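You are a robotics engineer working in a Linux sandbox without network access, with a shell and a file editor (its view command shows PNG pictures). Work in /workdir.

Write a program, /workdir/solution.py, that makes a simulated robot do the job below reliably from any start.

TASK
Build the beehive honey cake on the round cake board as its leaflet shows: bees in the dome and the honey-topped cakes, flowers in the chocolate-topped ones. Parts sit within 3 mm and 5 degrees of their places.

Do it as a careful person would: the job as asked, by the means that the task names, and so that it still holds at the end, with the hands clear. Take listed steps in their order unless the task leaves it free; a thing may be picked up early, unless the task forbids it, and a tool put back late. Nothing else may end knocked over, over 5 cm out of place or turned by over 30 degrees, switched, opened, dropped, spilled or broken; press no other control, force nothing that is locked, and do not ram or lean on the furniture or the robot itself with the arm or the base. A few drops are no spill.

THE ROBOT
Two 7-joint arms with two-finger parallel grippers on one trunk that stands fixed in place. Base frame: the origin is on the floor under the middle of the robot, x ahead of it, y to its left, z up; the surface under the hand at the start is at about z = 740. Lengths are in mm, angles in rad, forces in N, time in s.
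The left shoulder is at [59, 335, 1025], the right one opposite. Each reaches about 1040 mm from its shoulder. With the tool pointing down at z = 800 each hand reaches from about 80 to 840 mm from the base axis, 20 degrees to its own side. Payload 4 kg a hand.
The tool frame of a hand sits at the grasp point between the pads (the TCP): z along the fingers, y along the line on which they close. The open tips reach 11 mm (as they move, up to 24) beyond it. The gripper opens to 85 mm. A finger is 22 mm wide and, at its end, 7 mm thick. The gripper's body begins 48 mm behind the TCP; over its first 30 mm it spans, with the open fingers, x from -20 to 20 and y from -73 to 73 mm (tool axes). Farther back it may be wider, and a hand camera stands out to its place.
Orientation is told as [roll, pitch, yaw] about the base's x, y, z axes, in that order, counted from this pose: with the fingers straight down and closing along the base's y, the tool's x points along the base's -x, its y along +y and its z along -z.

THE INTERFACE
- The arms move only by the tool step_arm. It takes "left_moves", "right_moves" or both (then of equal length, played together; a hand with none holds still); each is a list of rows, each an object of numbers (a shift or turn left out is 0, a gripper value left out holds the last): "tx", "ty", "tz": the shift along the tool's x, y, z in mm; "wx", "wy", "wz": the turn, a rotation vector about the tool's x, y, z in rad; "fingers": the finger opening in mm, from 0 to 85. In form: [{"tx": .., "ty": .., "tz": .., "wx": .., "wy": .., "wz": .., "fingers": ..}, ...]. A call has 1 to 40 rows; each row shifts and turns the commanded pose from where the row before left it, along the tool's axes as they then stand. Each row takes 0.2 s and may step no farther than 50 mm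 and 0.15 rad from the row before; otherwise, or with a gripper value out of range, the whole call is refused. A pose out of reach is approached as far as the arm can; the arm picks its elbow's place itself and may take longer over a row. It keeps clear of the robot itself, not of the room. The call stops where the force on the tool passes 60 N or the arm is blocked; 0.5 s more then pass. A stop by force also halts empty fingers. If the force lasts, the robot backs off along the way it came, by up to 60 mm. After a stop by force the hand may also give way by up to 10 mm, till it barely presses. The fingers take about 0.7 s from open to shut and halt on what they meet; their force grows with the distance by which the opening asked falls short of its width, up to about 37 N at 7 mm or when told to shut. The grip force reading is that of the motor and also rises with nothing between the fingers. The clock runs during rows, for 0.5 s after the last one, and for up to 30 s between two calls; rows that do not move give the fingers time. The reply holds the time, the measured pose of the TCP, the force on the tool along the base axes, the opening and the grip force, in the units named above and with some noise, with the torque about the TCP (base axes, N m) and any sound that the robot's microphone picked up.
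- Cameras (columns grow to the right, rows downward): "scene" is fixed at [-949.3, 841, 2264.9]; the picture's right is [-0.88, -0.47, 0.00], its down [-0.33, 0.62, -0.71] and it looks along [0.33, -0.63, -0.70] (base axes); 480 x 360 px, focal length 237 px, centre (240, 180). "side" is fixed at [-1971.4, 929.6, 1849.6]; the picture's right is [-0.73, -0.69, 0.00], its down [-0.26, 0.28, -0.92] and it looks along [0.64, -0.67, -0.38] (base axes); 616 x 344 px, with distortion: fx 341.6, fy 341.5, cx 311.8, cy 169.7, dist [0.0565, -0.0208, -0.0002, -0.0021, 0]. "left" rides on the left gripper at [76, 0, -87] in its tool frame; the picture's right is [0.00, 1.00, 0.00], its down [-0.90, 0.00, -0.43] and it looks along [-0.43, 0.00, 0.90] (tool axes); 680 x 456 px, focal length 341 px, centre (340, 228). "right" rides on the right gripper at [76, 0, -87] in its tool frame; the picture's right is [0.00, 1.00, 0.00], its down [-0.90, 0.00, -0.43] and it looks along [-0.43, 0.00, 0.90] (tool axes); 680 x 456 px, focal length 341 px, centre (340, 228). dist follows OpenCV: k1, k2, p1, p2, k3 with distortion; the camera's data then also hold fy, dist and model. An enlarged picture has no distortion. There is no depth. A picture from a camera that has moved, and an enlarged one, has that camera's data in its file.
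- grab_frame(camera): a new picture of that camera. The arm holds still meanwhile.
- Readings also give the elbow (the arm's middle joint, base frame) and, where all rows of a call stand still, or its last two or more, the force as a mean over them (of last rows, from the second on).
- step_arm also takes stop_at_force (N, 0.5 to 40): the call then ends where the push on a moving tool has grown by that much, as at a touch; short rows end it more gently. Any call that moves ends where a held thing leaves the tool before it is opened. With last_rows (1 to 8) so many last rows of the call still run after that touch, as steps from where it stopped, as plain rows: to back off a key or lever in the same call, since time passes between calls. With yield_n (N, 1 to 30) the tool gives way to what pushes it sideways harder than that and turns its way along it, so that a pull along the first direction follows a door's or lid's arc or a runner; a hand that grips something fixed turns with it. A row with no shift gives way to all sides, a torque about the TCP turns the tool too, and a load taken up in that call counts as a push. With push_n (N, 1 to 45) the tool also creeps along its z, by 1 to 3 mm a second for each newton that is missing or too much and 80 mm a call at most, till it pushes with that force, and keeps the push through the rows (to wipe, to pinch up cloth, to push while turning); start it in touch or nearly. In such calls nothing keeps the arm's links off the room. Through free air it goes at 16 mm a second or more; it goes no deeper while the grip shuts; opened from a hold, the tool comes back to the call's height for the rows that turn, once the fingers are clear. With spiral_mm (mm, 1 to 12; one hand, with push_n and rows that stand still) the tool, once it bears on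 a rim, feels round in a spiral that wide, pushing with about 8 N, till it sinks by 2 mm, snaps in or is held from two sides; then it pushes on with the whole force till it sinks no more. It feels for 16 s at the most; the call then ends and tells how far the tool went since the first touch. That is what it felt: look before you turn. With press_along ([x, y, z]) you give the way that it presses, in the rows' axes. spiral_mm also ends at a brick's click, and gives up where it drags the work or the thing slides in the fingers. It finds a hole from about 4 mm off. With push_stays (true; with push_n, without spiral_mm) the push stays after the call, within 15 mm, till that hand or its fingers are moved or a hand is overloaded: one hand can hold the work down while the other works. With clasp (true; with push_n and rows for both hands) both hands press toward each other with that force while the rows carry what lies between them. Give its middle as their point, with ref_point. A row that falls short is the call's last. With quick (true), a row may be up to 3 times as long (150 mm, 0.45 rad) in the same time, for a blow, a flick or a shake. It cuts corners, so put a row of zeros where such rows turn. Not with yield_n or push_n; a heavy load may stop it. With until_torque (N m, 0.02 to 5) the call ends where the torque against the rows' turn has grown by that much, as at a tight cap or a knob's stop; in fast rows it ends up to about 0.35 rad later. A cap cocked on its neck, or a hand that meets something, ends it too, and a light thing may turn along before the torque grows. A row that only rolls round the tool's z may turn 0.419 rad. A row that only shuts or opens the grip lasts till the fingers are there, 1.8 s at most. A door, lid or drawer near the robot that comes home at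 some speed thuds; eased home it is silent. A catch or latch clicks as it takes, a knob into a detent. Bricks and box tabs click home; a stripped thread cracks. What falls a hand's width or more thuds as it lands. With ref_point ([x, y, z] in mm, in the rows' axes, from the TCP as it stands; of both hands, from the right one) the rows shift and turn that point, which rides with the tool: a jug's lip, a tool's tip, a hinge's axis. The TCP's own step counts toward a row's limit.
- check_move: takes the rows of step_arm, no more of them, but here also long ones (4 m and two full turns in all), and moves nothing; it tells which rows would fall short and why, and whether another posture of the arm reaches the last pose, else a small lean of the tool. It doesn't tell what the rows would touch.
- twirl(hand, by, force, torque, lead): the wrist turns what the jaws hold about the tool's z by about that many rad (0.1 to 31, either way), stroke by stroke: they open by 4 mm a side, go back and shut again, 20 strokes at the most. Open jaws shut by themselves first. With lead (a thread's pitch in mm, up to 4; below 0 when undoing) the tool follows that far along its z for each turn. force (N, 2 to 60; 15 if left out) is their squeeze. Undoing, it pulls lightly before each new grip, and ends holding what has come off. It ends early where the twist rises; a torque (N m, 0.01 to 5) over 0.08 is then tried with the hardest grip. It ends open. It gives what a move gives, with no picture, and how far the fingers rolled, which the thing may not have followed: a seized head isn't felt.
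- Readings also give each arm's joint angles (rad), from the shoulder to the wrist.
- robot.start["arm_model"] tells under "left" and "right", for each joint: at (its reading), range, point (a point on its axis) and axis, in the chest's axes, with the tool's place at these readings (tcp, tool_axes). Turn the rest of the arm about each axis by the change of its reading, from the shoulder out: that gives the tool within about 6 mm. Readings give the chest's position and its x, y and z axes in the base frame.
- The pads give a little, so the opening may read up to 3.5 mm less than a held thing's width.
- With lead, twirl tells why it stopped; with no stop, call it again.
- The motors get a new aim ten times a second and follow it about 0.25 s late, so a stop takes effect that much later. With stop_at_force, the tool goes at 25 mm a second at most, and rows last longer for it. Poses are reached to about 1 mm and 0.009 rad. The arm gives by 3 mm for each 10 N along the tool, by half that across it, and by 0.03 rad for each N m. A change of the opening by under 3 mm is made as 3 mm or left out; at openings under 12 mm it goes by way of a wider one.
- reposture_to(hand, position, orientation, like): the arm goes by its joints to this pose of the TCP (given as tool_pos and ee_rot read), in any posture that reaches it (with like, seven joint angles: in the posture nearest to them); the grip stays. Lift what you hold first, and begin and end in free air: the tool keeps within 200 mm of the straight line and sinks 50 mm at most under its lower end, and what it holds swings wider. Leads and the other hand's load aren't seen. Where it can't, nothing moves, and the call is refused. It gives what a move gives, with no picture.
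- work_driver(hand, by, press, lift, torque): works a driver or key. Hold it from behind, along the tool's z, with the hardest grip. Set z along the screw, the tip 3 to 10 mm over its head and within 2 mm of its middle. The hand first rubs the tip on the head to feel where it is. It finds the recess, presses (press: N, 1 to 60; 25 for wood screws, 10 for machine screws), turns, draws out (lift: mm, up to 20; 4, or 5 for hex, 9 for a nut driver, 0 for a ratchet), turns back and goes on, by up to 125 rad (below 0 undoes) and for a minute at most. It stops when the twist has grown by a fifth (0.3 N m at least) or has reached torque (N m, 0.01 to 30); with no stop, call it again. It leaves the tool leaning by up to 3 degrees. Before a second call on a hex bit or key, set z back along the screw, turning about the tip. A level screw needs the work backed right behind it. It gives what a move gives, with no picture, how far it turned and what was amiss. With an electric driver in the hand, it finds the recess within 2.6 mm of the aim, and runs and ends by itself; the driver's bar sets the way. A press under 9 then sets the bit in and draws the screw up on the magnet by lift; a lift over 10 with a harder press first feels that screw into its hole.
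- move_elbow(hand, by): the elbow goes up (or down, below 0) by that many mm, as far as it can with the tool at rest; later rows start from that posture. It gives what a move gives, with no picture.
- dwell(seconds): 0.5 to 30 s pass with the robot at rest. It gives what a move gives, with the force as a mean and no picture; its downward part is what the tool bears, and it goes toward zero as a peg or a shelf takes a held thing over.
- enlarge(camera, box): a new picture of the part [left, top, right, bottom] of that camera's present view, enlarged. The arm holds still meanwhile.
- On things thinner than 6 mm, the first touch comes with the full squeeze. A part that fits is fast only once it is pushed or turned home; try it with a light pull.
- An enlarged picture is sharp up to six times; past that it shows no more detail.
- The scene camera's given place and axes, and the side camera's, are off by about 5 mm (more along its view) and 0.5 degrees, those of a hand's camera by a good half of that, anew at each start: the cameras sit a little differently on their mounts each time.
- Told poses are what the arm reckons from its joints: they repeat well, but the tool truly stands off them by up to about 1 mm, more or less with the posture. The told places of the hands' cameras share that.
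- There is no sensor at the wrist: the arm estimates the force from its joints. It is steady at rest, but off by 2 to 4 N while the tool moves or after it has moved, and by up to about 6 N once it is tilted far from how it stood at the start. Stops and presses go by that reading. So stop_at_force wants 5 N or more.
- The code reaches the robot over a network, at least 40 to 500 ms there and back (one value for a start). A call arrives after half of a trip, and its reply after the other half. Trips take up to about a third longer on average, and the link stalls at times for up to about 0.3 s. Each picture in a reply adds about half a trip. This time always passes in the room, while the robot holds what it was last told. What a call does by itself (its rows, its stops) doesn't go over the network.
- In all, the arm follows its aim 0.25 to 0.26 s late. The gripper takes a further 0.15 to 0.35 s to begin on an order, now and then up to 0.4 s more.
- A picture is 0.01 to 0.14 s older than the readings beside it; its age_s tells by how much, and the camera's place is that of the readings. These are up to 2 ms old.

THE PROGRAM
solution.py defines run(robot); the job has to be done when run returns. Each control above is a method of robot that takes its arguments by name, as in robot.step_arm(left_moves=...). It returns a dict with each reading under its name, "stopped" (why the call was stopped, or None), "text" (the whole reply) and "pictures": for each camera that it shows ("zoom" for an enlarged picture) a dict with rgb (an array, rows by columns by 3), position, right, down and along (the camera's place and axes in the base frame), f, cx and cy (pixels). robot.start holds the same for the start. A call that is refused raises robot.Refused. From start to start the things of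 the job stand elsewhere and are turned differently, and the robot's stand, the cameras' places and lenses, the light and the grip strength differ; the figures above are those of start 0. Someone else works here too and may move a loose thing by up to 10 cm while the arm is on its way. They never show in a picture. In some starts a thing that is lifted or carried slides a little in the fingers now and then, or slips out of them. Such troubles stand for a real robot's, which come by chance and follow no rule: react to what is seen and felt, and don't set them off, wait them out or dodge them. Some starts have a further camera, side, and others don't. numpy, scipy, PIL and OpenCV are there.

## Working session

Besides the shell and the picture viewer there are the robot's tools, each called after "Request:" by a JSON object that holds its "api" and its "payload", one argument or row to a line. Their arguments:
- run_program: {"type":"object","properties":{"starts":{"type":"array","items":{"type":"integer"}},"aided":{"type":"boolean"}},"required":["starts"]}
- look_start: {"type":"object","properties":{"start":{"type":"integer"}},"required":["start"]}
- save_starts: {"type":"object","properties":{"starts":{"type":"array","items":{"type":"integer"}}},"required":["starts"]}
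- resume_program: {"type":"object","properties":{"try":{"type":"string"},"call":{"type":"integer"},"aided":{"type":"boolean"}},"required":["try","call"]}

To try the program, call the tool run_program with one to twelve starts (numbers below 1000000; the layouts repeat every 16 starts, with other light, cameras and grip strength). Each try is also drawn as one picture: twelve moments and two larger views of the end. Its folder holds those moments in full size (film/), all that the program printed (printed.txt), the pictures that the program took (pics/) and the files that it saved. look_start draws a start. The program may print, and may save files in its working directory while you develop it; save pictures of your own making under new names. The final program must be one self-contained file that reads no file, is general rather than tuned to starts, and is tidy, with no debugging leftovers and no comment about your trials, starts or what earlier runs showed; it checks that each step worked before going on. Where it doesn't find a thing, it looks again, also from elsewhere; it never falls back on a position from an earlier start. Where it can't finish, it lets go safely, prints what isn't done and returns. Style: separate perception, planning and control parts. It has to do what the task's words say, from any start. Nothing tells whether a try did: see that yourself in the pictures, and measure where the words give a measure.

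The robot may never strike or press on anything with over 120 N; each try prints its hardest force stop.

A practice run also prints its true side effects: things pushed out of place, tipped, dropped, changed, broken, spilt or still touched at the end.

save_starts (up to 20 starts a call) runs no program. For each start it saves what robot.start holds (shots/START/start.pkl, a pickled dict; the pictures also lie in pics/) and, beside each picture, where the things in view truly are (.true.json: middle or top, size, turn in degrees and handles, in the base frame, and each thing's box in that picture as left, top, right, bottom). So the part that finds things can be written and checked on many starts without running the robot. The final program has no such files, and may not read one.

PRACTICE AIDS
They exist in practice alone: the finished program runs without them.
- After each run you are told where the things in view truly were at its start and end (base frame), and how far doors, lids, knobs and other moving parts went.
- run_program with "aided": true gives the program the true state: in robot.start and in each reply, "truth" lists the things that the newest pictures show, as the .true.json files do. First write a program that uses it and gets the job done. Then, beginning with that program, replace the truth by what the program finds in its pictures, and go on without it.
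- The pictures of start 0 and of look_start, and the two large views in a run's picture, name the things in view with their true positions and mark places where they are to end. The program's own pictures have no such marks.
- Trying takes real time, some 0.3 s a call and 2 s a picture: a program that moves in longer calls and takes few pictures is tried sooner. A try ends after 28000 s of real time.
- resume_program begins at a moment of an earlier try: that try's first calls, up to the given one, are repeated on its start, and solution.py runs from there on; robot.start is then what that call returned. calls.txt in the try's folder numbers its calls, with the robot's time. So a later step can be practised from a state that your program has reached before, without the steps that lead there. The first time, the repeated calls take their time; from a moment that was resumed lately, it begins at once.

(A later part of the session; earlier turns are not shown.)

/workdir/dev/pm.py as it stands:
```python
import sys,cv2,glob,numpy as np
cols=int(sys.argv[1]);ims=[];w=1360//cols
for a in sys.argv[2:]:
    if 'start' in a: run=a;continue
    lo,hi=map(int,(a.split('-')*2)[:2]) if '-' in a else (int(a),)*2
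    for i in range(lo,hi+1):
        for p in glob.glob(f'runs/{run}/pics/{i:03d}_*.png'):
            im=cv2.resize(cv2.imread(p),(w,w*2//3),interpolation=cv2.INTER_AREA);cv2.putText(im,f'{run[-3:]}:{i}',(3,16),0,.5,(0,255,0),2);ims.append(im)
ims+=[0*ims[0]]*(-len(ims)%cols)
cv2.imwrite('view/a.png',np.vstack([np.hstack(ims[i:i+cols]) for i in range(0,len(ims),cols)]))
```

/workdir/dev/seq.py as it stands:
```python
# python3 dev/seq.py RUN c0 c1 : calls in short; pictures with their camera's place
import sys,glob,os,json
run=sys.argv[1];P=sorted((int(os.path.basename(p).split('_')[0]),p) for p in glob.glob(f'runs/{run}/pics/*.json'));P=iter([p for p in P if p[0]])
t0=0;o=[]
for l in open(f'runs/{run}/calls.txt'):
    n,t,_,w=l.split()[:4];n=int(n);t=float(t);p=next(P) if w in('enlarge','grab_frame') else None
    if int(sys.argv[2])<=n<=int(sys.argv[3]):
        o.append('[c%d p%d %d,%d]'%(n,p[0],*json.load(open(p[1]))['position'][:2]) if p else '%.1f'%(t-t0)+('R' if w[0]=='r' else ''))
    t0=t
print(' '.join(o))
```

Request:
{"api": "run_program", "payload": {
  "starts": [620,621,622,623,624,625]
}}

```text
start 620: the program ran to its end; ended at 1194 s after 738 calls; force stops 0; side effects: none; picture: runs/072_start620/film.png
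truly, at the start (base frame, mm): round cake board middle [605.0, 100.0, 753.0], turned -90.0 degrees; doorway cake layer middle [456.0, 509.0, 748.0], turned -91.0 degrees; widest plain cake layer middle [695.0, 302.0, 748.0], turned -90.0 degrees; wide cake layer middle [861.0, 430.0, 748.0], turned -70.0 degrees; medium cake layer middle [440.0, 294.0, 748.0], turned -1.0 degrees; narrow cake layer middle [712.0, -94.0, 748.0], turned -53.0 degrees; solid cake layer middle [753.0, -219.0, 748.0], turned -75.0 degrees; glazed cake dome middle [735.0, -388.0, 751.0], turned 96.0 degrees; honey-topped comb cake middle [564.0, -123.0, 756.0], turned -78.0 degrees; chocolate-topped comb cake middle [625.0, -210.0, 756.0], turned 27.0 degrees; honey-topped comb cake middle [637.0, -411.0, 756.0], turned -121.0 degrees; chocolate-topped comb cake middle [856.0, -207.0, 756.0], turned 148.0 degrees; honey-topped comb cake middle [553.0, -416.0, 756.0], turned -128.0 degrees; chocolate-topped comb cake middle [418.0, 10.0, 756.0], turned 150.0 degrees; sugar bee middle [556.0, -248.0, 747.0], turned 74.0 degrees; sugar flower middle [370.0, -202.0, 756.0], turned -6.0 degrees
truly, at the end (base frame, mm): round cake board middle [605.0, 100.0, 753.0], turned -90.0 degrees; doorway cake layer middle [604.0, 100.0, 768.0], turned -88.0 degrees; widest plain cake layer middle [605.0, 100.0, 784.0], turned -120.0 degrees; wide cake layer middle [605.0, 100.0, 800.0], turned -145.0 degrees; medium cake layer middle [605.0, 100.0, 816.0], turned -30.0 degrees; narrow cake layer middle [605.0, 100.0, 832.0], turned -70.0 degrees; solid cake layer middle [605.0, 100.0, 848.0], turned -45.0 degrees; glazed cake dome middle [606.0, 101.0, 867.0], turned 125.0 degrees; honey-topped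 comb cake middle [526.0, 146.0, 776.0], turned 90.0 degrees; chocolate-topped comb cake middle [606.0, 191.0, 776.0], turned -29.0 degrees; honey-topped comb cake middle [683.0, 146.0, 776.0], turned -30.0 degrees; chocolate-topped comb cake middle [684.0, 55.0, 776.0], turned -150.0 degrees; honey-topped comb cake middle [606.0, 10.0, 776.0], turned -150.0 degrees; chocolate-topped comb cake middle [526.0, 55.0, 776.0], turned 90.0 degrees; sugar bee middle [683.0, 146.0, 791.0], turned -89.0 degrees; sugar flower middle [526.0, 55.0, 790.0], turned 126.0 degrees
honey-topped cake: stopped in row 7 (right hand): the held thing left the tool
chocolate-topped cake: stopped in row 6 (right hand): the held thing left the tool
chocolate-topped cake: the chocolate-topped cake isn't where it was
chocolate-topped cake: stopped in row 7 (left hand): the held thing left the tool
sugar bee: it has turned in the fingers
sugar flower: the sugar flower isn't where it was

start 621: the program ran to its end; ended at 1095 s after 629 calls; force stops 0; side effects: none; picture: runs/072_start621/film.png
truly, at the start (base frame, mm): round cake board middle [567.0, 104.0, 753.0], turned -90.0 degrees; doorway cake layer middle [453.0, 444.0, 748.0], turned -12.0 degrees; widest plain cake layer middle [698.0, 321.0, 748.0], turned -91.0 degrees; wide cake layer middle [667.0, 451.0, 748.0], turned -88.0 degrees; medium cake layer middle [473.0, 303.0, 748.0], turned -76.0 degrees; narrow cake layer middle [834.0, -192.0, 748.0], turned 82.0 degrees; solid cake layer middle [766.0, -359.0, 748.0], turned -153.0 degrees; glazed cake dome middle [692.0, -224.0, 751.0], turned 13.0 degrees; honey-topped comb cake middle [627.0, -82.0, 756.0], turned 11.0 degrees; chocolate-topped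 comb cake middle [718.0, -96.0, 756.0], turned -178.0 degrees; honey-topped comb cake middle [617.0, -250.0, 756.0], turned -42.0 degrees; chocolate-topped comb cake middle [885.0, -371.0, 756.0], turned -111.0 degrees; honey-topped comb cake middle [396.0, -31.0, 756.0], turned -99.0 degrees; chocolate-topped comb cake middle [857.0, -279.0, 756.0], turned 90.0 degrees; sugar bee middle [422.0, -299.0, 747.0], turned 84.0 degrees; sugar flower middle [614.0, -411.0, 756.0], turned -47.0 degrees
truly, at the end (base frame, mm): round cake board middle [567.0, 104.0, 753.0], turned -90.0 degrees; doorway cake layer middle [567.0, 104.0, 768.0], turned -91.0 degrees; widest plain cake layer middle [567.0, 104.0, 784.0], turned -121.0 degrees; wide cake layer middle [568.0, 105.0, 800.0], turned -133.0 degrees; medium cake layer middle [567.0, 105.0, 816.0], turned -106.0 degrees; narrow cake layer middle [568.0, 104.0, 832.0], turned 111.0 degrees; solid cake layer middle [568.0, 104.0, 848.0], turned -107.0 degrees; glazed cake dome middle [567.0, 104.0, 867.0], turned -1.0 degrees; honey-topped comb cake middle [567.0, 14.0, 776.0], turned -90.0 degrees; chocolate-topped comb cake middle [488.0, 59.0, 776.0], turned 150.0 degrees; honey-topped comb cake middle [489.0, 150.0, 776.0], turned 30.0 degrees; chocolate-topped comb cake middle [568.0, 195.0, 776.0], turned -30.0 degrees; honey-topped comb cake middle [646.0, 149.0, 776.0], turned -30.0 degrees; chocolate-topped comb cake middle [646.0, 58.0, 776.0], turned -150.0 degrees; sugar bee middle [567.0, 104.0, 877.0], turned -90.0 degrees; star die middle [305.0, -528.0, 763.0], turned -90.0 degrees
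sugar flower: the sugar flower isn't where it was

start 622: the program ran to its end; ended at 931 s after 606 calls; force stops 0; side effects: none; picture: runs/072_start622/film.png
truly, at the start (base frame, mm): round cake board middle [655.0, 150.0, 753.0], turned -90.0 degrees; doorway cake layer middle [561.0, 497.0, 748.0], turned 81.0 degrees; widest plain cake layer middle [722.0, 362.0, 748.0], turned 114.0 degrees; wide cake layer middle [735.0, 500.0, 748.0], turned -90.0 degrees; medium cake layer middle [409.0, 310.0, 748.0], turned -100.0 degrees; narrow cake layer middle [753.0, -52.0, 748.0], turned -103.0 degrees; solid cake layer middle [911.0, -196.0, 748.0], turned -149.0 degrees; glazed cake dome middle [425.0, -258.0, 751.0], turned -63.0 degrees; honey-topped comb cake middle [873.0, -103.0, 756.0], turned 175.0 degrees; chocolate-topped comb cake middle [409.0, 115.0, 756.0], turned -121.0 degrees; honey-topped comb cake middle [637.0, -135.0, 756.0], turned 83.0 degrees; chocolate-topped comb cake middle [785.0, -217.0, 756.0], turned -36.0 degrees; honey-topped comb cake middle [378.0, -143.0, 756.0], turned -35.0 degrees; chocolate-topped comb cake middle [683.0, -270.0, 756.0], turned 102.0 degrees; sugar bee middle [616.0, -279.0, 747.0], turned 112.0 degrees; sugar flower middle [373.0, -67.0, 755.0], turned 88.0 degrees
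truly, at the end (base frame, mm): round cake board middle [655.0, 150.0, 753.0], turned -90.0 degrees; doorway cake layer middle [655.0, 151.0, 768.0], turned -91.0 degrees; widest plain cake layer middle [655.0, 150.0, 784.0], turned 100.0 degrees; wide cake layer middle [655.0, 150.0, 800.0], turned -120.0 degrees; medium cake layer middle [655.0, 150.0, 816.0], turned -115.0 degrees; narrow cake layer middle [655.0, 151.0, 832.0], turned -43.0 degrees; solid cake layer middle [655.0, 150.0, 848.0], turned -104.0 degrees; glazed cake dome middle [656.0, 150.0, 867.0], turned -18.0 degrees; honey-topped comb cake middle [577.0, 197.0, 776.0], turned 150.0 degrees; chocolate-topped comb cake middle [577.0, 105.0, 776.0], turned -150.0 degrees; honey-topped comb cake middle [655.0, 60.0, 776.0], turned -150.0 degrees; chocolate-topped comb cake middle [733.0, 105.0, 776.0], turned -30.0 degrees; honey-topped comb cake middle [734.0, 195.0, 776.0], turned 30.0 degrees; chocolate-topped comb cake middle [655.0, 242.0, 776.0], turned 90.0 degrees; sugar bee middle [655.0, 59.0, 791.0], turned -90.0 degrees; sugar flower middle [577.0, 105.0, 790.0], turned -162.0 degrees

start 623: the program ran to its end; ended at 1240 s after 653 calls; force stops 0; side effects: none; picture: runs/072_start623/film.png
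truly, at the start (base frame, mm): round cake board middle [655.0, 150.0, 753.0], turned -90.0 degrees; doorway cake layer middle [485.0, 551.0, 748.0], turned 71.0 degrees; widest plain cake layer middle [745.0, 355.0, 748.0], turned -90.0 degrees; wide cake layer middle [661.0, 481.0, 748.0], turned 6.0 degrees; medium cake layer middle [436.0, 315.0, 748.0], turned -114.0 degrees; narrow cake layer middle [930.0, -137.0, 748.0], turned -90.0 degrees; solid cake layer middle [789.0, -224.0, 748.0], turned -179.0 degrees; glazed cake dome middle [690.0, -39.0, 751.0], turned 80.0 degrees; honey-topped comb cake middle [434.0, 84.0, 756.0], turned 108.0 degrees; chocolate-topped comb cake middle [693.0, -318.0, 756.0], turned 105.0 degrees; honey-topped comb cake middle [656.0, -150.0, 756.0], turned 92.0 degrees; chocolate-topped comb cake middle [459.0, 6.0, 756.0], turned 47.0 degrees; honey-topped comb cake middle [830.0, -129.0, 756.0], turned -102.0 degrees; chocolate-topped comb cake middle [363.0, -163.0, 756.0], turned -11.0 degrees; sugar bee middle [631.0, -31.0, 747.0], turned -168.0 degrees; sugar flower middle [440.0, 197.0, 756.0], turned 67.0 degrees
truly, at the end (base frame, mm): round cake board middle [655.0, 150.0, 753.0], turned -90.0 degrees; doorway cake layer middle [655.0, 150.0, 768.0], turned -92.0 degrees; widest plain cake layer middle [655.0, 150.0, 784.0], turned -59.0 degrees; wide cake layer middle [655.0, 150.0, 800.0], turned -24.0 degrees; medium cake layer middle [656.0, 150.0, 816.0], turned -128.0 degrees; narrow cake layer middle [655.0, 151.0, 832.0], turned -30.0 degrees; solid cake layer middle [656.0, 151.0, 848.0], turned -179.0 degrees; glazed cake dome middle [654.0, 150.0, 867.0], turned 154.0 degrees; honey-topped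 comb cake middle [576.0, 197.0, 776.0], turned 150.0 degrees; chocolate-topped comb cake middle [734.0, 105.0, 776.0], turned 30.0 degrees; honey-topped comb cake middle [734.0, 196.0, 776.0], turned 150.0 degrees; chocolate-topped comb cake middle [655.0, 241.0, 776.0], turned 150.0 degrees; honey-topped comb cake middle [655.0, 59.0, 776.0], turned -30.0 degrees; chocolate-topped comb cake middle [577.0, 105.0, 776.0], turned -90.0 degrees; sugar bee middle [655.0, 59.0, 791.0], turned -90.0 degrees; sugar flower middle [577.0, 105.0, 790.0], turned -162.0 degrees
widest plain layer: the widest plain layer isn't where it was
honey-topped cake: stopped in row 5 (left hand): the held thing left the tool
sugar bee: the sugar bee isn't where it was
sugar flower: the sugar flower isn't where it was

start 624: the program ran to its end; ended at 1054 s after 657 calls; force stops 0; side effects: none; picture: runs/072_start624/film.png
truly, at the start (base frame, mm): round cake board middle [652.0, 96.0, 753.0], turned -89.0 degrees; doorway cake layer middle [458.0, 364.0, 748.0], turned 85.0 degrees; widest plain cake layer middle [754.0, 300.0, 748.0], turned -91.0 degrees; wide cake layer middle [845.0, 448.0, 748.0], turned 9.0 degrees; medium cake layer middle [611.0, 476.0, 748.0], turned 119.0 degrees; narrow cake layer middle [789.0, -430.0, 748.0], turned 140.0 degrees; solid cake layer middle [865.0, -184.0, 748.0], turned -74.0 degrees; glazed cake dome middle [718.0, -277.0, 751.0], turned -153.0 degrees; honey-topped comb cake middle [614.0, -96.0, 756.0], turned 132.0 degrees; chocolate-topped comb cake middle [762.0, -102.0, 756.0], turned 165.0 degrees; honey-topped comb cake middle [949.0, -159.0, 756.0], turned 13.0 degrees; chocolate-topped comb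 cake middle [405.0, -113.0, 756.0], turned 88.0 degrees; honey-topped comb cake middle [335.0, -245.0, 756.0], turned -17.0 degrees; chocolate-topped comb cake middle [623.0, -248.0, 756.0], turned -124.0 degrees; sugar bee middle [682.0, -128.0, 747.0], turned -154.0 degrees; sugar flower middle [617.0, -425.0, 756.0], turned -166.0 degrees
truly, at the end (base frame, mm): round cake board middle [652.0, 96.0, 753.0], turned -89.0 degrees; doorway cake layer middle [652.0, 95.0, 768.0], turned -90.0 degrees; widest plain cake layer middle [653.0, 96.0, 784.0], turned -89.0 degrees; wide cake layer middle [652.0, 95.0, 800.0], turned 11.0 degrees; medium cake layer middle [653.0, 95.0, 816.0], turned 75.0 degrees; narrow cake layer middle [653.0, 95.0, 832.0], turned 173.0 degrees; solid cake layer middle [653.0, 96.0, 848.0], turned -72.0 degrees; glazed cake dome middle [652.0, 96.0, 867.0], turned -91.0 degrees; honey-topped comb cake middle [655.0, 4.0, 776.0], turned -149.0 degrees; chocolate-topped comb cake middle [732.0, 52.0, 776.0], turned 92.0 degrees; honey-topped comb cake middle [573.0, 139.0, 776.0], turned -29.0 degrees; chocolate-topped comb cake middle [575.0, 49.0, 776.0], turned -28.0 degrees; honey-topped comb cake middle [730.0, 142.0, 776.0], turned -28.0 degrees; chocolate-topped comb cake middle [650.0, 187.0, 776.0], turned -149.0 degrees; sugar bee middle [652.0, 96.0, 878.0], turned -88.0 degrees; sugar flower middle [732.0, 53.0, 790.0], turned -17.0 degrees
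honey-topped cake: the arm has no free way
chocolate-topped cake: stopped in row 7 (right hand): the held thing left the tool

start 625: the program ran to its end; ended at 1088 s after 667 calls; force stops 0; side effects: none; picture: runs/072_start625/film.png
truly, at the start (base frame, mm): round cake board middle [653.0, 196.0, 753.0], turned -88.0 degrees; doorway cake layer middle [541.0, 573.0, 748.0], turned -178.0 degrees; widest plain cake layer middle [745.0, 405.0, 748.0], turned -90.0 degrees; wide cake layer middle [731.0, 535.0, 748.0], turned 97.0 degrees; medium cake layer middle [502.0, 415.0, 748.0], turned -90.0 degrees; narrow cake layer middle [779.0, 12.0, 748.0], turned -88.0 degrees; solid cake layer middle [819.0, -272.0, 748.0], turned 65.0 degrees; glazed cake dome middle [715.0, -114.0, 751.0], turned 64.0 degrees; honey-topped comb cake middle [378.0, -80.0, 756.0], turned -115.0 degrees; chocolate-topped comb cake middle [672.0, 4.0, 756.0], turned 50.0 degrees; honey-topped comb cake middle [794.0, -85.0, 756.0], turned 40.0 degrees; chocolate-topped comb cake middle [923.0, -107.0, 756.0], turned -43.0 degrees; honey-topped comb cake middle [590.0, -329.0, 756.0], turned 101.0 degrees; chocolate-topped comb cake middle [799.0, -173.0, 756.0], turned 119.0 degrees; sugar bee middle [444.0, 216.0, 747.0], turned 105.0 degrees; sugar flower middle [636.0, -139.0, 756.0], turned 156.0 degrees
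truly, at the end (base frame, mm): round cake board middle [653.0, 196.0, 753.0], turned -88.0 degrees; doorway cake layer middle [652.0, 196.0, 768.0], turned -87.0 degrees; widest plain cake layer middle [652.0, 196.0, 784.0], turned -103.0 degrees; wide cake layer middle [653.0, 196.0, 800.0], turned 69.0 degrees; medium cake layer middle [653.0, 196.0, 816.0], turned -117.0 degrees; narrow cake layer middle [654.0, 196.0, 832.0], turned -146.0 degrees; solid cake layer middle [653.0, 197.0, 848.0], turned 142.0 degrees; glazed cake dome middle [653.0, 197.0, 867.0], turned 35.0 degrees; honey-topped comb cake middle [573.0, 238.0, 776.0], turned -88.0 degrees; chocolate-topped comb cake middle [733.0, 154.0, 776.0], turned 92.0 degrees; honey-topped comb cake middle [730.0, 245.0, 776.0], turned 32.0 degrees; chocolate-topped comb cake middle [576.0, 147.0, 776.0], turned -88.0 degrees; honey-topped comb cake middle [656.0, 106.0, 776.0], turned 92.0 degrees; chocolate-topped comb cake middle [650.0, 287.0, 776.0], turned 92.0 degrees; sugar bee middle [730.0, 245.0, 791.0], turned -87.0 degrees; sugar flower middle [650.0, 287.0, 790.0], turned 128.0 degrees
dome: the dome isn't where it was
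sugar bee: it has turned in the fingers
```

```bash
cd /workdir && export OMP_NUM_THREADS=1; cat dev/sum.py; python3 -m dev.sum 072
```

```text
# python3 -m dev.sum PREFIX : worst inspected errors, and the last wide picture of each try
import sys,glob,re,os,cv2,numpy as np
ims=[]
for d in sorted(glob.glob(f'runs/{sys.argv[1]}_*')):
    if os.path.exists(d+'/log.txt'):
        L=open(d+'/log.txt').read();I=re.findall('INSPECT (.*)',L)
        e=np.array([x.strip('!').split('/') for x in I[-1].split() if '/' in x],float) if I else np.zeros((1,2))
        print(d[5:],'inspections',len(I),'worst',e.max(0),'!' if I and '!' in I[-1] else '','surveys',L.count('missing'),'studies',L.count('STUDY'),'plans',L.count('PLAN'),'none',len(re.findall('PLAN.*None',L)))
    P=[p for p in sorted(glob.glob(d+'/pics/*.png'),key=lambda p:int(os.path.basename(p).split('_')[0])) if 'zoom' not in p]
    if P:
        im=cv2.imread(P[-1])[:340,130:550].copy();cv2.putText(im,d.split('start')[1],(5,25),0,.8,(0,255,0),2);ims.append(im)
ims+=[0*ims[0]]*(-len(ims)%3)
cv2.imwrite('view/a.png',np.vstack([np.hstack(ims[i:i+3]) for i in range(0,len(ims),3)]))
```

View /workdir/view/a.png

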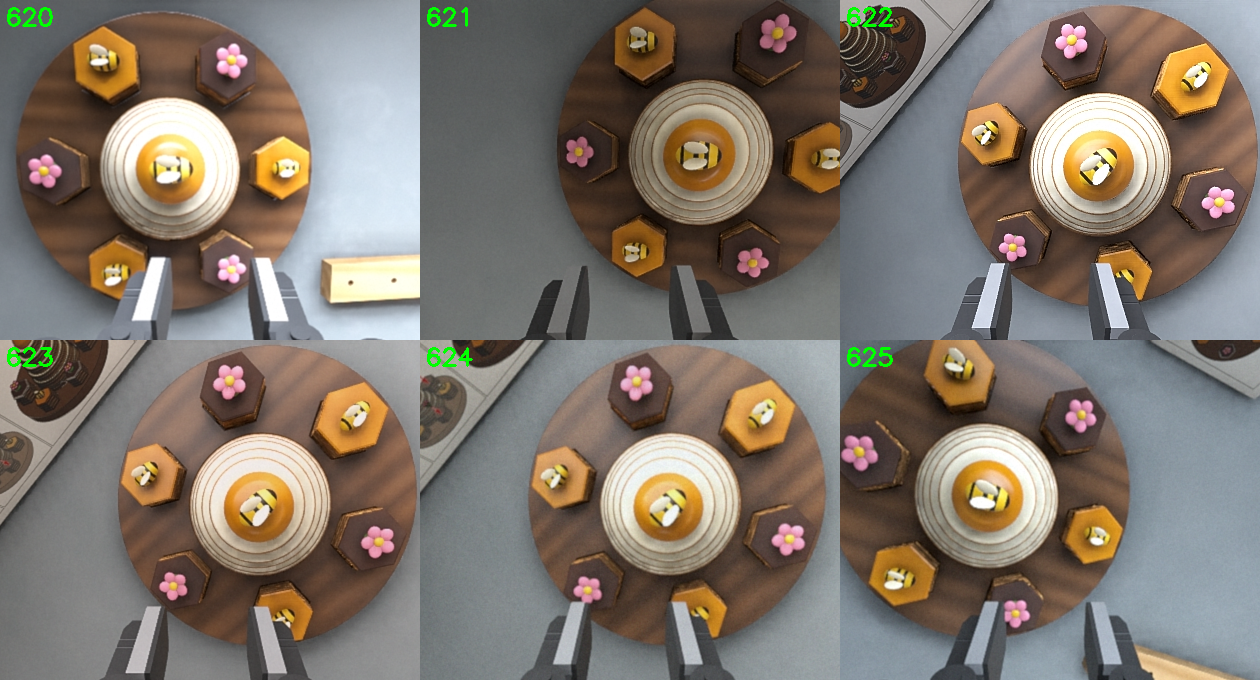

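Request:
{"api": "run_program", "payload": {
  "starts": [626,627,628,629,630,631]
}}

```text
start 626: the program ran to its end; ended at 1015 s after 621 calls; force stops 0; side effects: none; picture: runs/073_start626/film.png
truly, at the start (base frame, mm): round cake board middle [619.0, 47.0, 753.0], turned -89.0 degrees; doorway cake layer middle [463.0, 438.0, 748.0], turned -132.0 degrees; widest plain cake layer middle [640.0, 268.0, 748.0], turned -177.0 degrees; wide cake layer middle [804.0, 395.0, 748.0], turned 60.0 degrees; medium cake layer middle [507.0, 274.0, 748.0], turned -174.0 degrees; narrow cake layer middle [743.0, -218.0, 748.0], turned 2.0 degrees; solid cake layer middle [663.0, -350.0, 748.0], turned -6.0 degrees; glazed cake dome middle [575.0, -467.0, 751.0], turned -152.0 degrees; honey-topped comb cake middle [796.0, -318.0, 756.0], turned 45.0 degrees; chocolate-topped comb cake middle [398.0, 44.0, 756.0], turned 35.0 degrees; honey-topped comb cake middle [655.0, -220.0, 756.0], turned -63.0 degrees; chocolate-topped comb cake middle [402.0, -414.0, 756.0], turned 67.0 degrees; honey-topped comb cake middle [704.0, -123.0, 756.0], turned -88.0 degrees; chocolate-topped comb cake middle [594.0, -139.0, 756.0], turned -170.0 degrees; sugar bee middle [430.0, -254.0, 747.0], turned 63.0 degrees; sugar flower middle [384.0, -177.0, 756.0], turned 16.0 degrees
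truly, at the end (base frame, mm): round cake board middle [619.0, 47.0, 753.0], turned -89.0 degrees; doorway cake layer middle [619.0, 47.0, 768.0], turned -89.0 degrees; widest plain cake layer middle [619.0, 48.0, 784.0], turned 153.0 degrees; wide cake layer middle [619.0, 47.0, 800.0], turned 91.0 degrees; medium cake layer middle [619.0, 47.0, 816.0], turned 172.0 degrees; narrow cake layer middle [619.0, 47.0, 832.0], turned 78.0 degrees; solid cake layer middle [620.0, 48.0, 848.0], turned -20.0 degrees; glazed cake dome middle [619.0, 47.0, 867.0], turned 179.0 degrees; honey-topped comb cake middle [621.0, -44.0, 776.0], turned 91.0 degrees; chocolate-topped comb cake middle [617.0, 138.0, 776.0], turned 151.0 degrees; honey-topped comb cake middle [697.0, 94.0, 776.0], turned -89.0 degrees; chocolate-topped comb cake middle [542.0, 0.0, 776.0], turned -150.0 degrees; honey-topped comb cake middle [540.0, 91.0, 776.0], turned -29.0 degrees; chocolate-topped comb cake middle [698.0, 3.0, 776.0], turned 91.0 degrees; sugar bee middle [540.0, 92.0, 791.0], turned -88.0 degrees; sugar flower middle [617.0, 137.0, 790.0], turned -161.0 degrees
narrow layer: the narrow layer isn't where it was

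start 627: the program ran to its end; ended at 1541 s after 744 calls; force stops 0; side effects: none; picture: runs/073_start627/film.png
truly, at the start (base frame, mm): round cake board middle [655.0, 0.0, 753.0], turned -90.0 degrees; doorway cake layer middle [427.0, 327.0, 748.0], turned -157.0 degrees; widest plain cake layer middle [740.0, 212.0, 748.0], turned -88.0 degrees; wide cake layer middle [621.0, 393.0, 748.0], turned -91.0 degrees; medium cake layer middle [592.0, 249.0, 748.0], turned -103.0 degrees; narrow cake layer middle [770.0, -184.0, 748.0], turned -84.0 degrees; solid cake layer middle [725.0, -401.0, 748.0], turned 123.0 degrees; glazed cake dome middle [782.0, -301.0, 751.0], turned -10.0 degrees; honey-topped comb cake middle [362.0, -307.0, 756.0], turned 141.0 degrees; chocolate-topped comb cake middle [680.0, -176.0, 756.0], turned -63.0 degrees; honey-topped comb cake middle [885.0, -324.0, 756.0], turned 142.0 degrees; chocolate-topped comb cake middle [372.0, -412.0, 756.0], turned -9.0 degrees; honey-topped comb cake middle [714.0, -311.0, 756.0], turned -94.0 degrees; chocolate-topped comb cake middle [398.0, -218.0, 756.0], turned -30.0 degrees; sugar bee middle [478.0, 46.0, 747.0], turned -78.0 degrees; sugar flower middle [465.0, -16.0, 756.0], turned -18.0 degrees
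truly, at the end (base frame, mm): round cake board middle [655.0, 0.0, 753.0], turned -90.0 degrees; doorway cake layer middle [655.0, 0.0, 768.0], turned -89.0 degrees; widest plain cake layer middle [655.0, 0.0, 784.0], turned -103.0 degrees; wide cake layer middle [655.0, 0.0, 800.0], turned -121.0 degrees; medium cake layer middle [655.0, 0.0, 816.0], turned -119.0 degrees; narrow cake layer middle [655.0, 0.0, 832.0], turned -8.0 degrees; solid cake layer middle [655.0, 1.0, 848.0], turned 123.0 degrees; glazed cake dome middle [656.0, 1.0, 867.0], turned 18.0 degrees; honey-topped comb cake middle [576.0, 46.0, 776.0], turned -90.0 degrees; chocolate-topped comb cake middle [734.0, -45.0, 776.0], turned -150.0 degrees; honey-topped comb cake middle [733.0, 46.0, 776.0], turned 30.0 degrees; chocolate-topped comb cake middle [654.0, 90.0, 776.0], turned -90.0 degrees; honey-topped comb cake middle [655.0, -90.0, 776.0], turned -150.0 degrees; chocolate-topped comb cake middle [577.0, -45.0, 776.0], turned -90.0 degrees; sugar bee middle [657.0, 1.0, 877.0], turned -90.0 degrees; star die middle [355.0, -628.0, 763.0], turned -90.0 degrees
sugar bee: the sugar bee isn't where it was
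sugar bee: the sugar bee isn't where it was

start 628: the program ran to its end; ended at 1202 s after 733 calls; force stops 0; side effects: none; picture: runs/073_start628/film.png
truly, at the start (base frame, mm): round cake board middle [605.0, 100.0, 753.0], turned -90.0 degrees; doorway cake layer middle [532.0, 479.0, 748.0], turned 60.0 degrees; widest plain cake layer middle [688.0, 300.0, 748.0], turned -93.0 degrees; wide cake layer middle [711.0, 455.0, 748.0], turned -84.0 degrees; medium cake layer middle [549.0, 309.0, 748.0], turned -109.0 degrees; narrow cake layer middle [768.0, -155.0, 748.0], turned -90.0 degrees; solid cake layer middle [871.0, -233.0, 748.0], turned -63.0 degrees; glazed cake dome middle [597.0, -383.0, 751.0], turned 80.0 degrees; honey-topped comb cake middle [663.0, -231.0, 756.0], turned -170.0 degrees; chocolate-topped comb cake middle [584.0, -88.0, 756.0], turned 159.0 degrees; honey-topped comb cake middle [758.0, -387.0, 756.0], turned -54.0 degrees; chocolate-topped comb cake middle [555.0, -202.0, 756.0], turned 112.0 degrees; honey-topped comb cake middle [671.0, -344.0, 756.0], turned -140.0 degrees; chocolate-topped comb cake middle [577.0, -278.0, 756.0], turned -178.0 degrees; sugar bee middle [384.0, -216.0, 747.0], turned 81.0 degrees; sugar flower middle [386.0, 8.0, 756.0], turned -102.0 degrees
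truly, at the end (base frame, mm): round cake board middle [605.0, 100.0, 753.0], turned -90.0 degrees; doorway cake layer middle [606.0, 100.0, 768.0], turned -91.0 degrees; widest plain cake layer middle [605.0, 101.0, 784.0], turned -123.0 degrees; wide cake layer middle [605.0, 100.0, 800.0], turned -129.0 degrees; medium cake layer middle [605.0, 101.0, 816.0], turned -139.0 degrees; narrow cake layer middle [605.0, 100.0, 832.0], turned -34.0 degrees; solid cake layer middle [605.0, 101.0, 848.0], turned 11.0 degrees; glazed cake dome middle [606.0, 101.0, 867.0], turned 51.0 degrees; honey-topped comb cake middle [526.0, 145.0, 776.0], turned -30.0 degrees; chocolate-topped comb cake middle [605.0, 191.0, 776.0], turned -30.0 degrees; honey-topped comb cake middle [605.0, 9.0, 776.0], turned 30.0 degrees; chocolate-topped comb cake middle [683.0, 55.0, 776.0], turned 150.0 degrees; honey-topped comb cake middle [683.0, 146.0, 776.0], turned -90.0 degrees; chocolate-topped comb cake middle [526.0, 55.0, 776.0], turned -91.0 degrees; sugar bee middle [606.0, 101.0, 877.0], turned -89.0 degrees; star die middle [305.0, -528.0, 763.0], turned -90.0 degrees
narrow layer: the narrow layer isn't where it was
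chocolate-topped cake: stopped in row 5 (left hand): the held thing left the tool
chocolate-topped cake: the chocolate-topped cake isn't where it was
sugar bee: the sugar bee isn't where it was
sugar flower: the sugar flower isn't where it was

start 629: the program ran to its end; ended at 1014 s after 669 calls; force stops 0; side effects: none; picture: runs/073_start629/film.png
truly, at the start (base frame, mm): round cake board middle [641.0, 157.0, 753.0], turned -89.0 degrees; doorway cake layer middle [590.0, 532.0, 748.0], turned 87.0 degrees; widest plain cake layer middle [716.0, 366.0, 748.0], turned -78.0 degrees; wide cake layer middle [754.0, 507.0, 748.0], turned -93.0 degrees; medium cake layer middle [558.0, 382.0, 748.0], turned -66.0 degrees; narrow cake layer middle [964.0, -121.0, 748.0], turned -156.0 degrees; solid cake layer middle [847.0, -293.0, 748.0], turned 8.0 degrees; glazed cake dome middle [684.0, -202.0, 751.0], turned -120.0 degrees; honey-topped comb cake middle [464.0, 118.0, 756.0], turned 98.0 degrees; chocolate-topped comb cake middle [678.0, -59.0, 756.0], turned 140.0 degrees; honey-topped comb cake middle [767.0, -69.0, 756.0], turned 166.0 degrees; chocolate-topped comb cake middle [611.0, -176.0, 756.0], turned -84.0 degrees; honey-topped comb cake middle [437.0, -145.0, 756.0], turned -145.0 degrees; chocolate-topped comb cake middle [429.0, -348.0, 756.0], turned 43.0 degrees; sugar bee middle [681.0, -265.0, 747.0], turned -53.0 degrees; sugar flower middle [599.0, -260.0, 756.0], turned -4.0 degrees
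truly, at the end (base frame, mm): round cake board middle [641.0, 157.0, 753.0], turned -89.0 degrees; doorway cake layer middle [641.0, 156.0, 768.0], turned -90.0 degrees; widest plain cake layer middle [640.0, 157.0, 784.0], turned -92.0 degrees; wide cake layer middle [641.0, 156.0, 800.0], turned -106.0 degrees; medium cake layer middle [641.0, 156.0, 816.0], turned -80.0 degrees; narrow cake layer middle [417.0, 157.0, 748.0], turned -171.0 degrees; solid cake layer middle [847.0, -293.0, 748.0], turned 8.0 degrees; glazed cake dome middle [684.0, -202.0, 751.0], turned -120.0 degrees; honey-topped comb cake middle [466.0, 116.0, 756.0], turned 95.0 degrees; chocolate-topped comb cake middle [678.0, -59.0, 756.0], turned 140.0 degrees; honey-topped comb cake middle [767.0, -69.0, 756.0], turned 166.0 degrees; chocolate-topped comb cake middle [611.0, -176.0, 756.0], turned -84.0 degrees; honey-topped comb cake middle [437.0, -145.0, 756.0], turned -145.0 degrees; chocolate-topped comb cake middle [429.0, -348.0, 756.0], turned 43.0 degrees; sugar bee middle [474.0, -211.0, 747.0], turned 91.0 degrees; star die middle [355.0, -478.0, 763.0], turned -90.0 degrees
narrow layer: the board isn't where it was
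Not in place: 1 x narrow layer, 1 x solid layer, 1 x dome, 3 x honey-topped cake, 3 x chocolate-topped cake, 4 x sugar bee, 3 x sugar flower

start 630: the program ran to its end; ended at 1257 s after 634 calls; force stops 0; side effects: none; picture: runs/073_start630/film.png
truly, at the start (base frame, mm): round cake board middle [637.0, 147.0, 753.0], turned -89.0 degrees; doorway cake layer middle [586.0, 485.0, 748.0], turned -102.0 degrees; widest plain cake layer middle [748.0, 353.0, 748.0], turned -91.0 degrees; wide cake layer middle [768.0, 511.0, 748.0], turned -1.0 degrees; medium cake layer middle [563.0, 338.0, 748.0], turned -86.0 degrees; narrow cake layer middle [790.0, -55.0, 748.0], turned -90.0 degrees; solid cake layer middle [800.0, -324.0, 748.0], turned -145.0 degrees; glazed cake dome middle [788.0, -216.0, 751.0], turned -141.0 degrees; honey-topped comb cake middle [691.0, -247.0, 756.0], turned -99.0 degrees; chocolate-topped comb cake middle [648.0, -54.0, 756.0], turned -97.0 degrees; honey-topped comb cake middle [712.0, -167.0, 756.0], turned -109.0 degrees; chocolate-topped comb cake middle [628.0, -166.0, 756.0], turned -64.0 degrees; honey-topped comb cake middle [510.0, -363.0, 756.0], turned 153.0 degrees; chocolate-topped comb cake middle [369.0, -96.0, 756.0], turned -76.0 degrees; sugar bee middle [488.0, -214.0, 747.0], turned 152.0 degrees; sugar flower middle [457.0, 50.0, 756.0], turned 126.0 degrees
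truly, at the end (base frame, mm): round cake board middle [637.0, 147.0, 753.0], turned -89.0 degrees; doorway cake layer middle [637.0, 147.0, 768.0], turned -88.0 degrees; widest plain cake layer middle [636.0, 147.0, 784.0], turned -104.0 degrees; wide cake layer middle [637.0, 147.0, 800.0], turned -14.0 degrees; medium cake layer middle [636.0, 147.0, 816.0], turned -99.0 degrees; narrow cake layer middle [637.0, 148.0, 832.0], turned -59.0 degrees; solid cake layer middle [637.0, 148.0, 848.0], turned -160.0 degrees; glazed cake dome middle [637.0, 147.0, 867.0], turned -65.0 degrees; honey-topped comb cake middle [714.0, 195.0, 776.0], turned -29.0 degrees; chocolate-topped comb cake middle [559.0, 99.0, 776.0], turned -29.0 degrees; honey-topped comb cake middle [557.0, 191.0, 776.0], turned -149.0 degrees; chocolate-topped comb cake middle [716.0, 104.0, 776.0], turned -29.0 degrees; honey-topped comb cake middle [638.0, 56.0, 776.0], turned -88.0 degrees; chocolate-topped comb cake middle [634.0, 238.0, 776.0], turned 31.0 degrees; sugar bee middle [637.0, 147.0, 877.0], turned -87.0 degrees; star die middle [355.0, -478.0, 763.0], turned -90.0 degrees
chocolate-topped cake: stopped in row 14 (left hand): the held thing left the tool
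sugar flower: stopped in row 1 (left hand): the held thing left the tool

start 631: the program ran to its end; ended at 1124 s after 639 calls; force stops 0; side effects: none; picture: runs/073_start631/film.png
truly, at the start (base frame, mm): round cake board middle [610.0, 100.0, 753.0], turned -89.0 degrees; doorway cake layer middle [546.0, 452.0, 748.0], turned -171.0 degrees; widest plain cake layer middle [683.0, 302.0, 748.0], turned -85.0 degrees; wide cake layer middle [829.0, 453.0, 748.0], turned 111.0 degrees; medium cake layer middle [401.0, 355.0, 748.0], turned -82.0 degrees; narrow cake layer middle [693.0, -130.0, 748.0], turned -143.0 degrees; solid cake layer middle [678.0, -309.0, 748.0], turned -170.0 degrees; glazed cake dome middle [602.0, -371.0, 751.0], turned 20.0 degrees; honey-topped comb cake middle [605.0, -454.0, 756.0], turned 84.0 degrees; chocolate-topped comb cake middle [387.0, -253.0, 756.0], turned -87.0 degrees; honey-topped comb cake middle [369.0, -331.0, 756.0], turned -104.0 degrees; chocolate-topped comb cake middle [385.0, 104.0, 756.0], turned -115.0 degrees; honey-topped comb cake middle [877.0, -181.0, 756.0], turned 132.0 degrees; chocolate-topped comb cake middle [736.0, -232.0, 756.0], turned -72.0 degrees; sugar bee middle [440.0, 261.0, 747.0], turned 133.0 degrees; sugar flower middle [373.0, -32.0, 756.0], turned -137.0 degrees
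truly, at the end (base frame, mm): round cake board middle [610.0, 100.0, 753.0], turned -89.0 degrees; doorway cake layer middle [609.0, 99.0, 768.0], turned -88.0 degrees; widest plain cake layer middle [610.0, 99.0, 784.0], turned -114.0 degrees; wide cake layer middle [610.0, 99.0, 800.0], turned 22.0 degrees; medium cake layer middle [610.0, 100.0, 816.0], turned -111.0 degrees; narrow cake layer middle [611.0, 99.0, 832.0], turned -157.0 degrees; solid cake layer middle [609.0, 99.0, 848.0], turned -94.0 degrees; glazed cake dome middle [610.0, 100.0, 867.0], turned 127.0 degrees; honey-topped comb cake middle [688.0, 146.0, 776.0], turned 31.0 degrees; chocolate-topped comb cake middle [608.0, 190.0, 776.0], turned 31.0 degrees; honey-topped comb cake middle [611.0, 8.0, 776.0], turned 31.0 degrees; chocolate-topped comb cake middle [532.0, 52.0, 776.0], turned -29.0 degrees; honey-topped comb cake middle [529.0, 144.0, 776.0], turned 91.0 degrees; chocolate-topped comb cake middle [689.0, 55.0, 776.0], turned -89.0 degrees; sugar bee middle [688.0, 146.0, 791.0], turned -89.0 degrees; sugar flower middle [608.0, 190.0, 790.0], turned -17.0 degrees
chocolate-topped cake: stopped in row 4 (left hand): the held thing left the tool
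sugar flower: the sugar flower isn't where it was
sugar flower: the sugar flower isn't where it was
```

```bash
cd /workdir && export OMP_NUM_THREADS=1; python3 dev/seq.py 073_start629 130 215; python3 dev/pm.py 5 073_start629 150-235
```

```text
[c130 p152 780,534] 1.6 [c132 p154 780,535] 2.6 1.4 1.9 [c136 p159 780,535] 3.2 [c138 p161 672,176] 1.9 [c140 p163 673,177] 2.1 1.6 2.0 [c144 p168 673,177] 2.8 [c146 p170 635,383] 1.8 [c148 p172 634,383] 2.0 1.5 2.0 [c152 p177 634,384] 2.6 [c154 p179 714,139] 1.8 [c156 p181 714,139] 2.0 1.2 1.9 [c160 p185 714,139] 19.7 5.6 1.7 [c164 p190 932,-152] 1.6 [c166 p192 930,-151] 2.5 1.3 0.7 0.8 1.9 6.6 [c173 p200 642,111] [c174 p201 642,111] 7.6 7.2 4.2 1.1 2.0 4.7 [c181 p210 578,193] 2.4 [c183 p212 640,90] 4.3 [c185 p214 618,-308] 5.2 [c187 p216 562,-410] 3.7 [c189 p219 622,-375] 4.5 [c191 p221 730,-376] 3.0 [c193 p223 621,-266] 5.3 [c195 p225 513,-375] 3.4 [c197 p227 622,-486] 3.2 2.3 [c200 p231 486,-457] 1.2 [c202 p233 485,-417] 2.7 [c204 p235 485,-137] 1.2 [c206 p237 485,-97] 2.4 [c208 p239 612,-137] 1.2 [c210 p241 612,-97] 3.2 [c212 p243 612,-458] 1.1 [c214 p245 612,-418] 2.0
```

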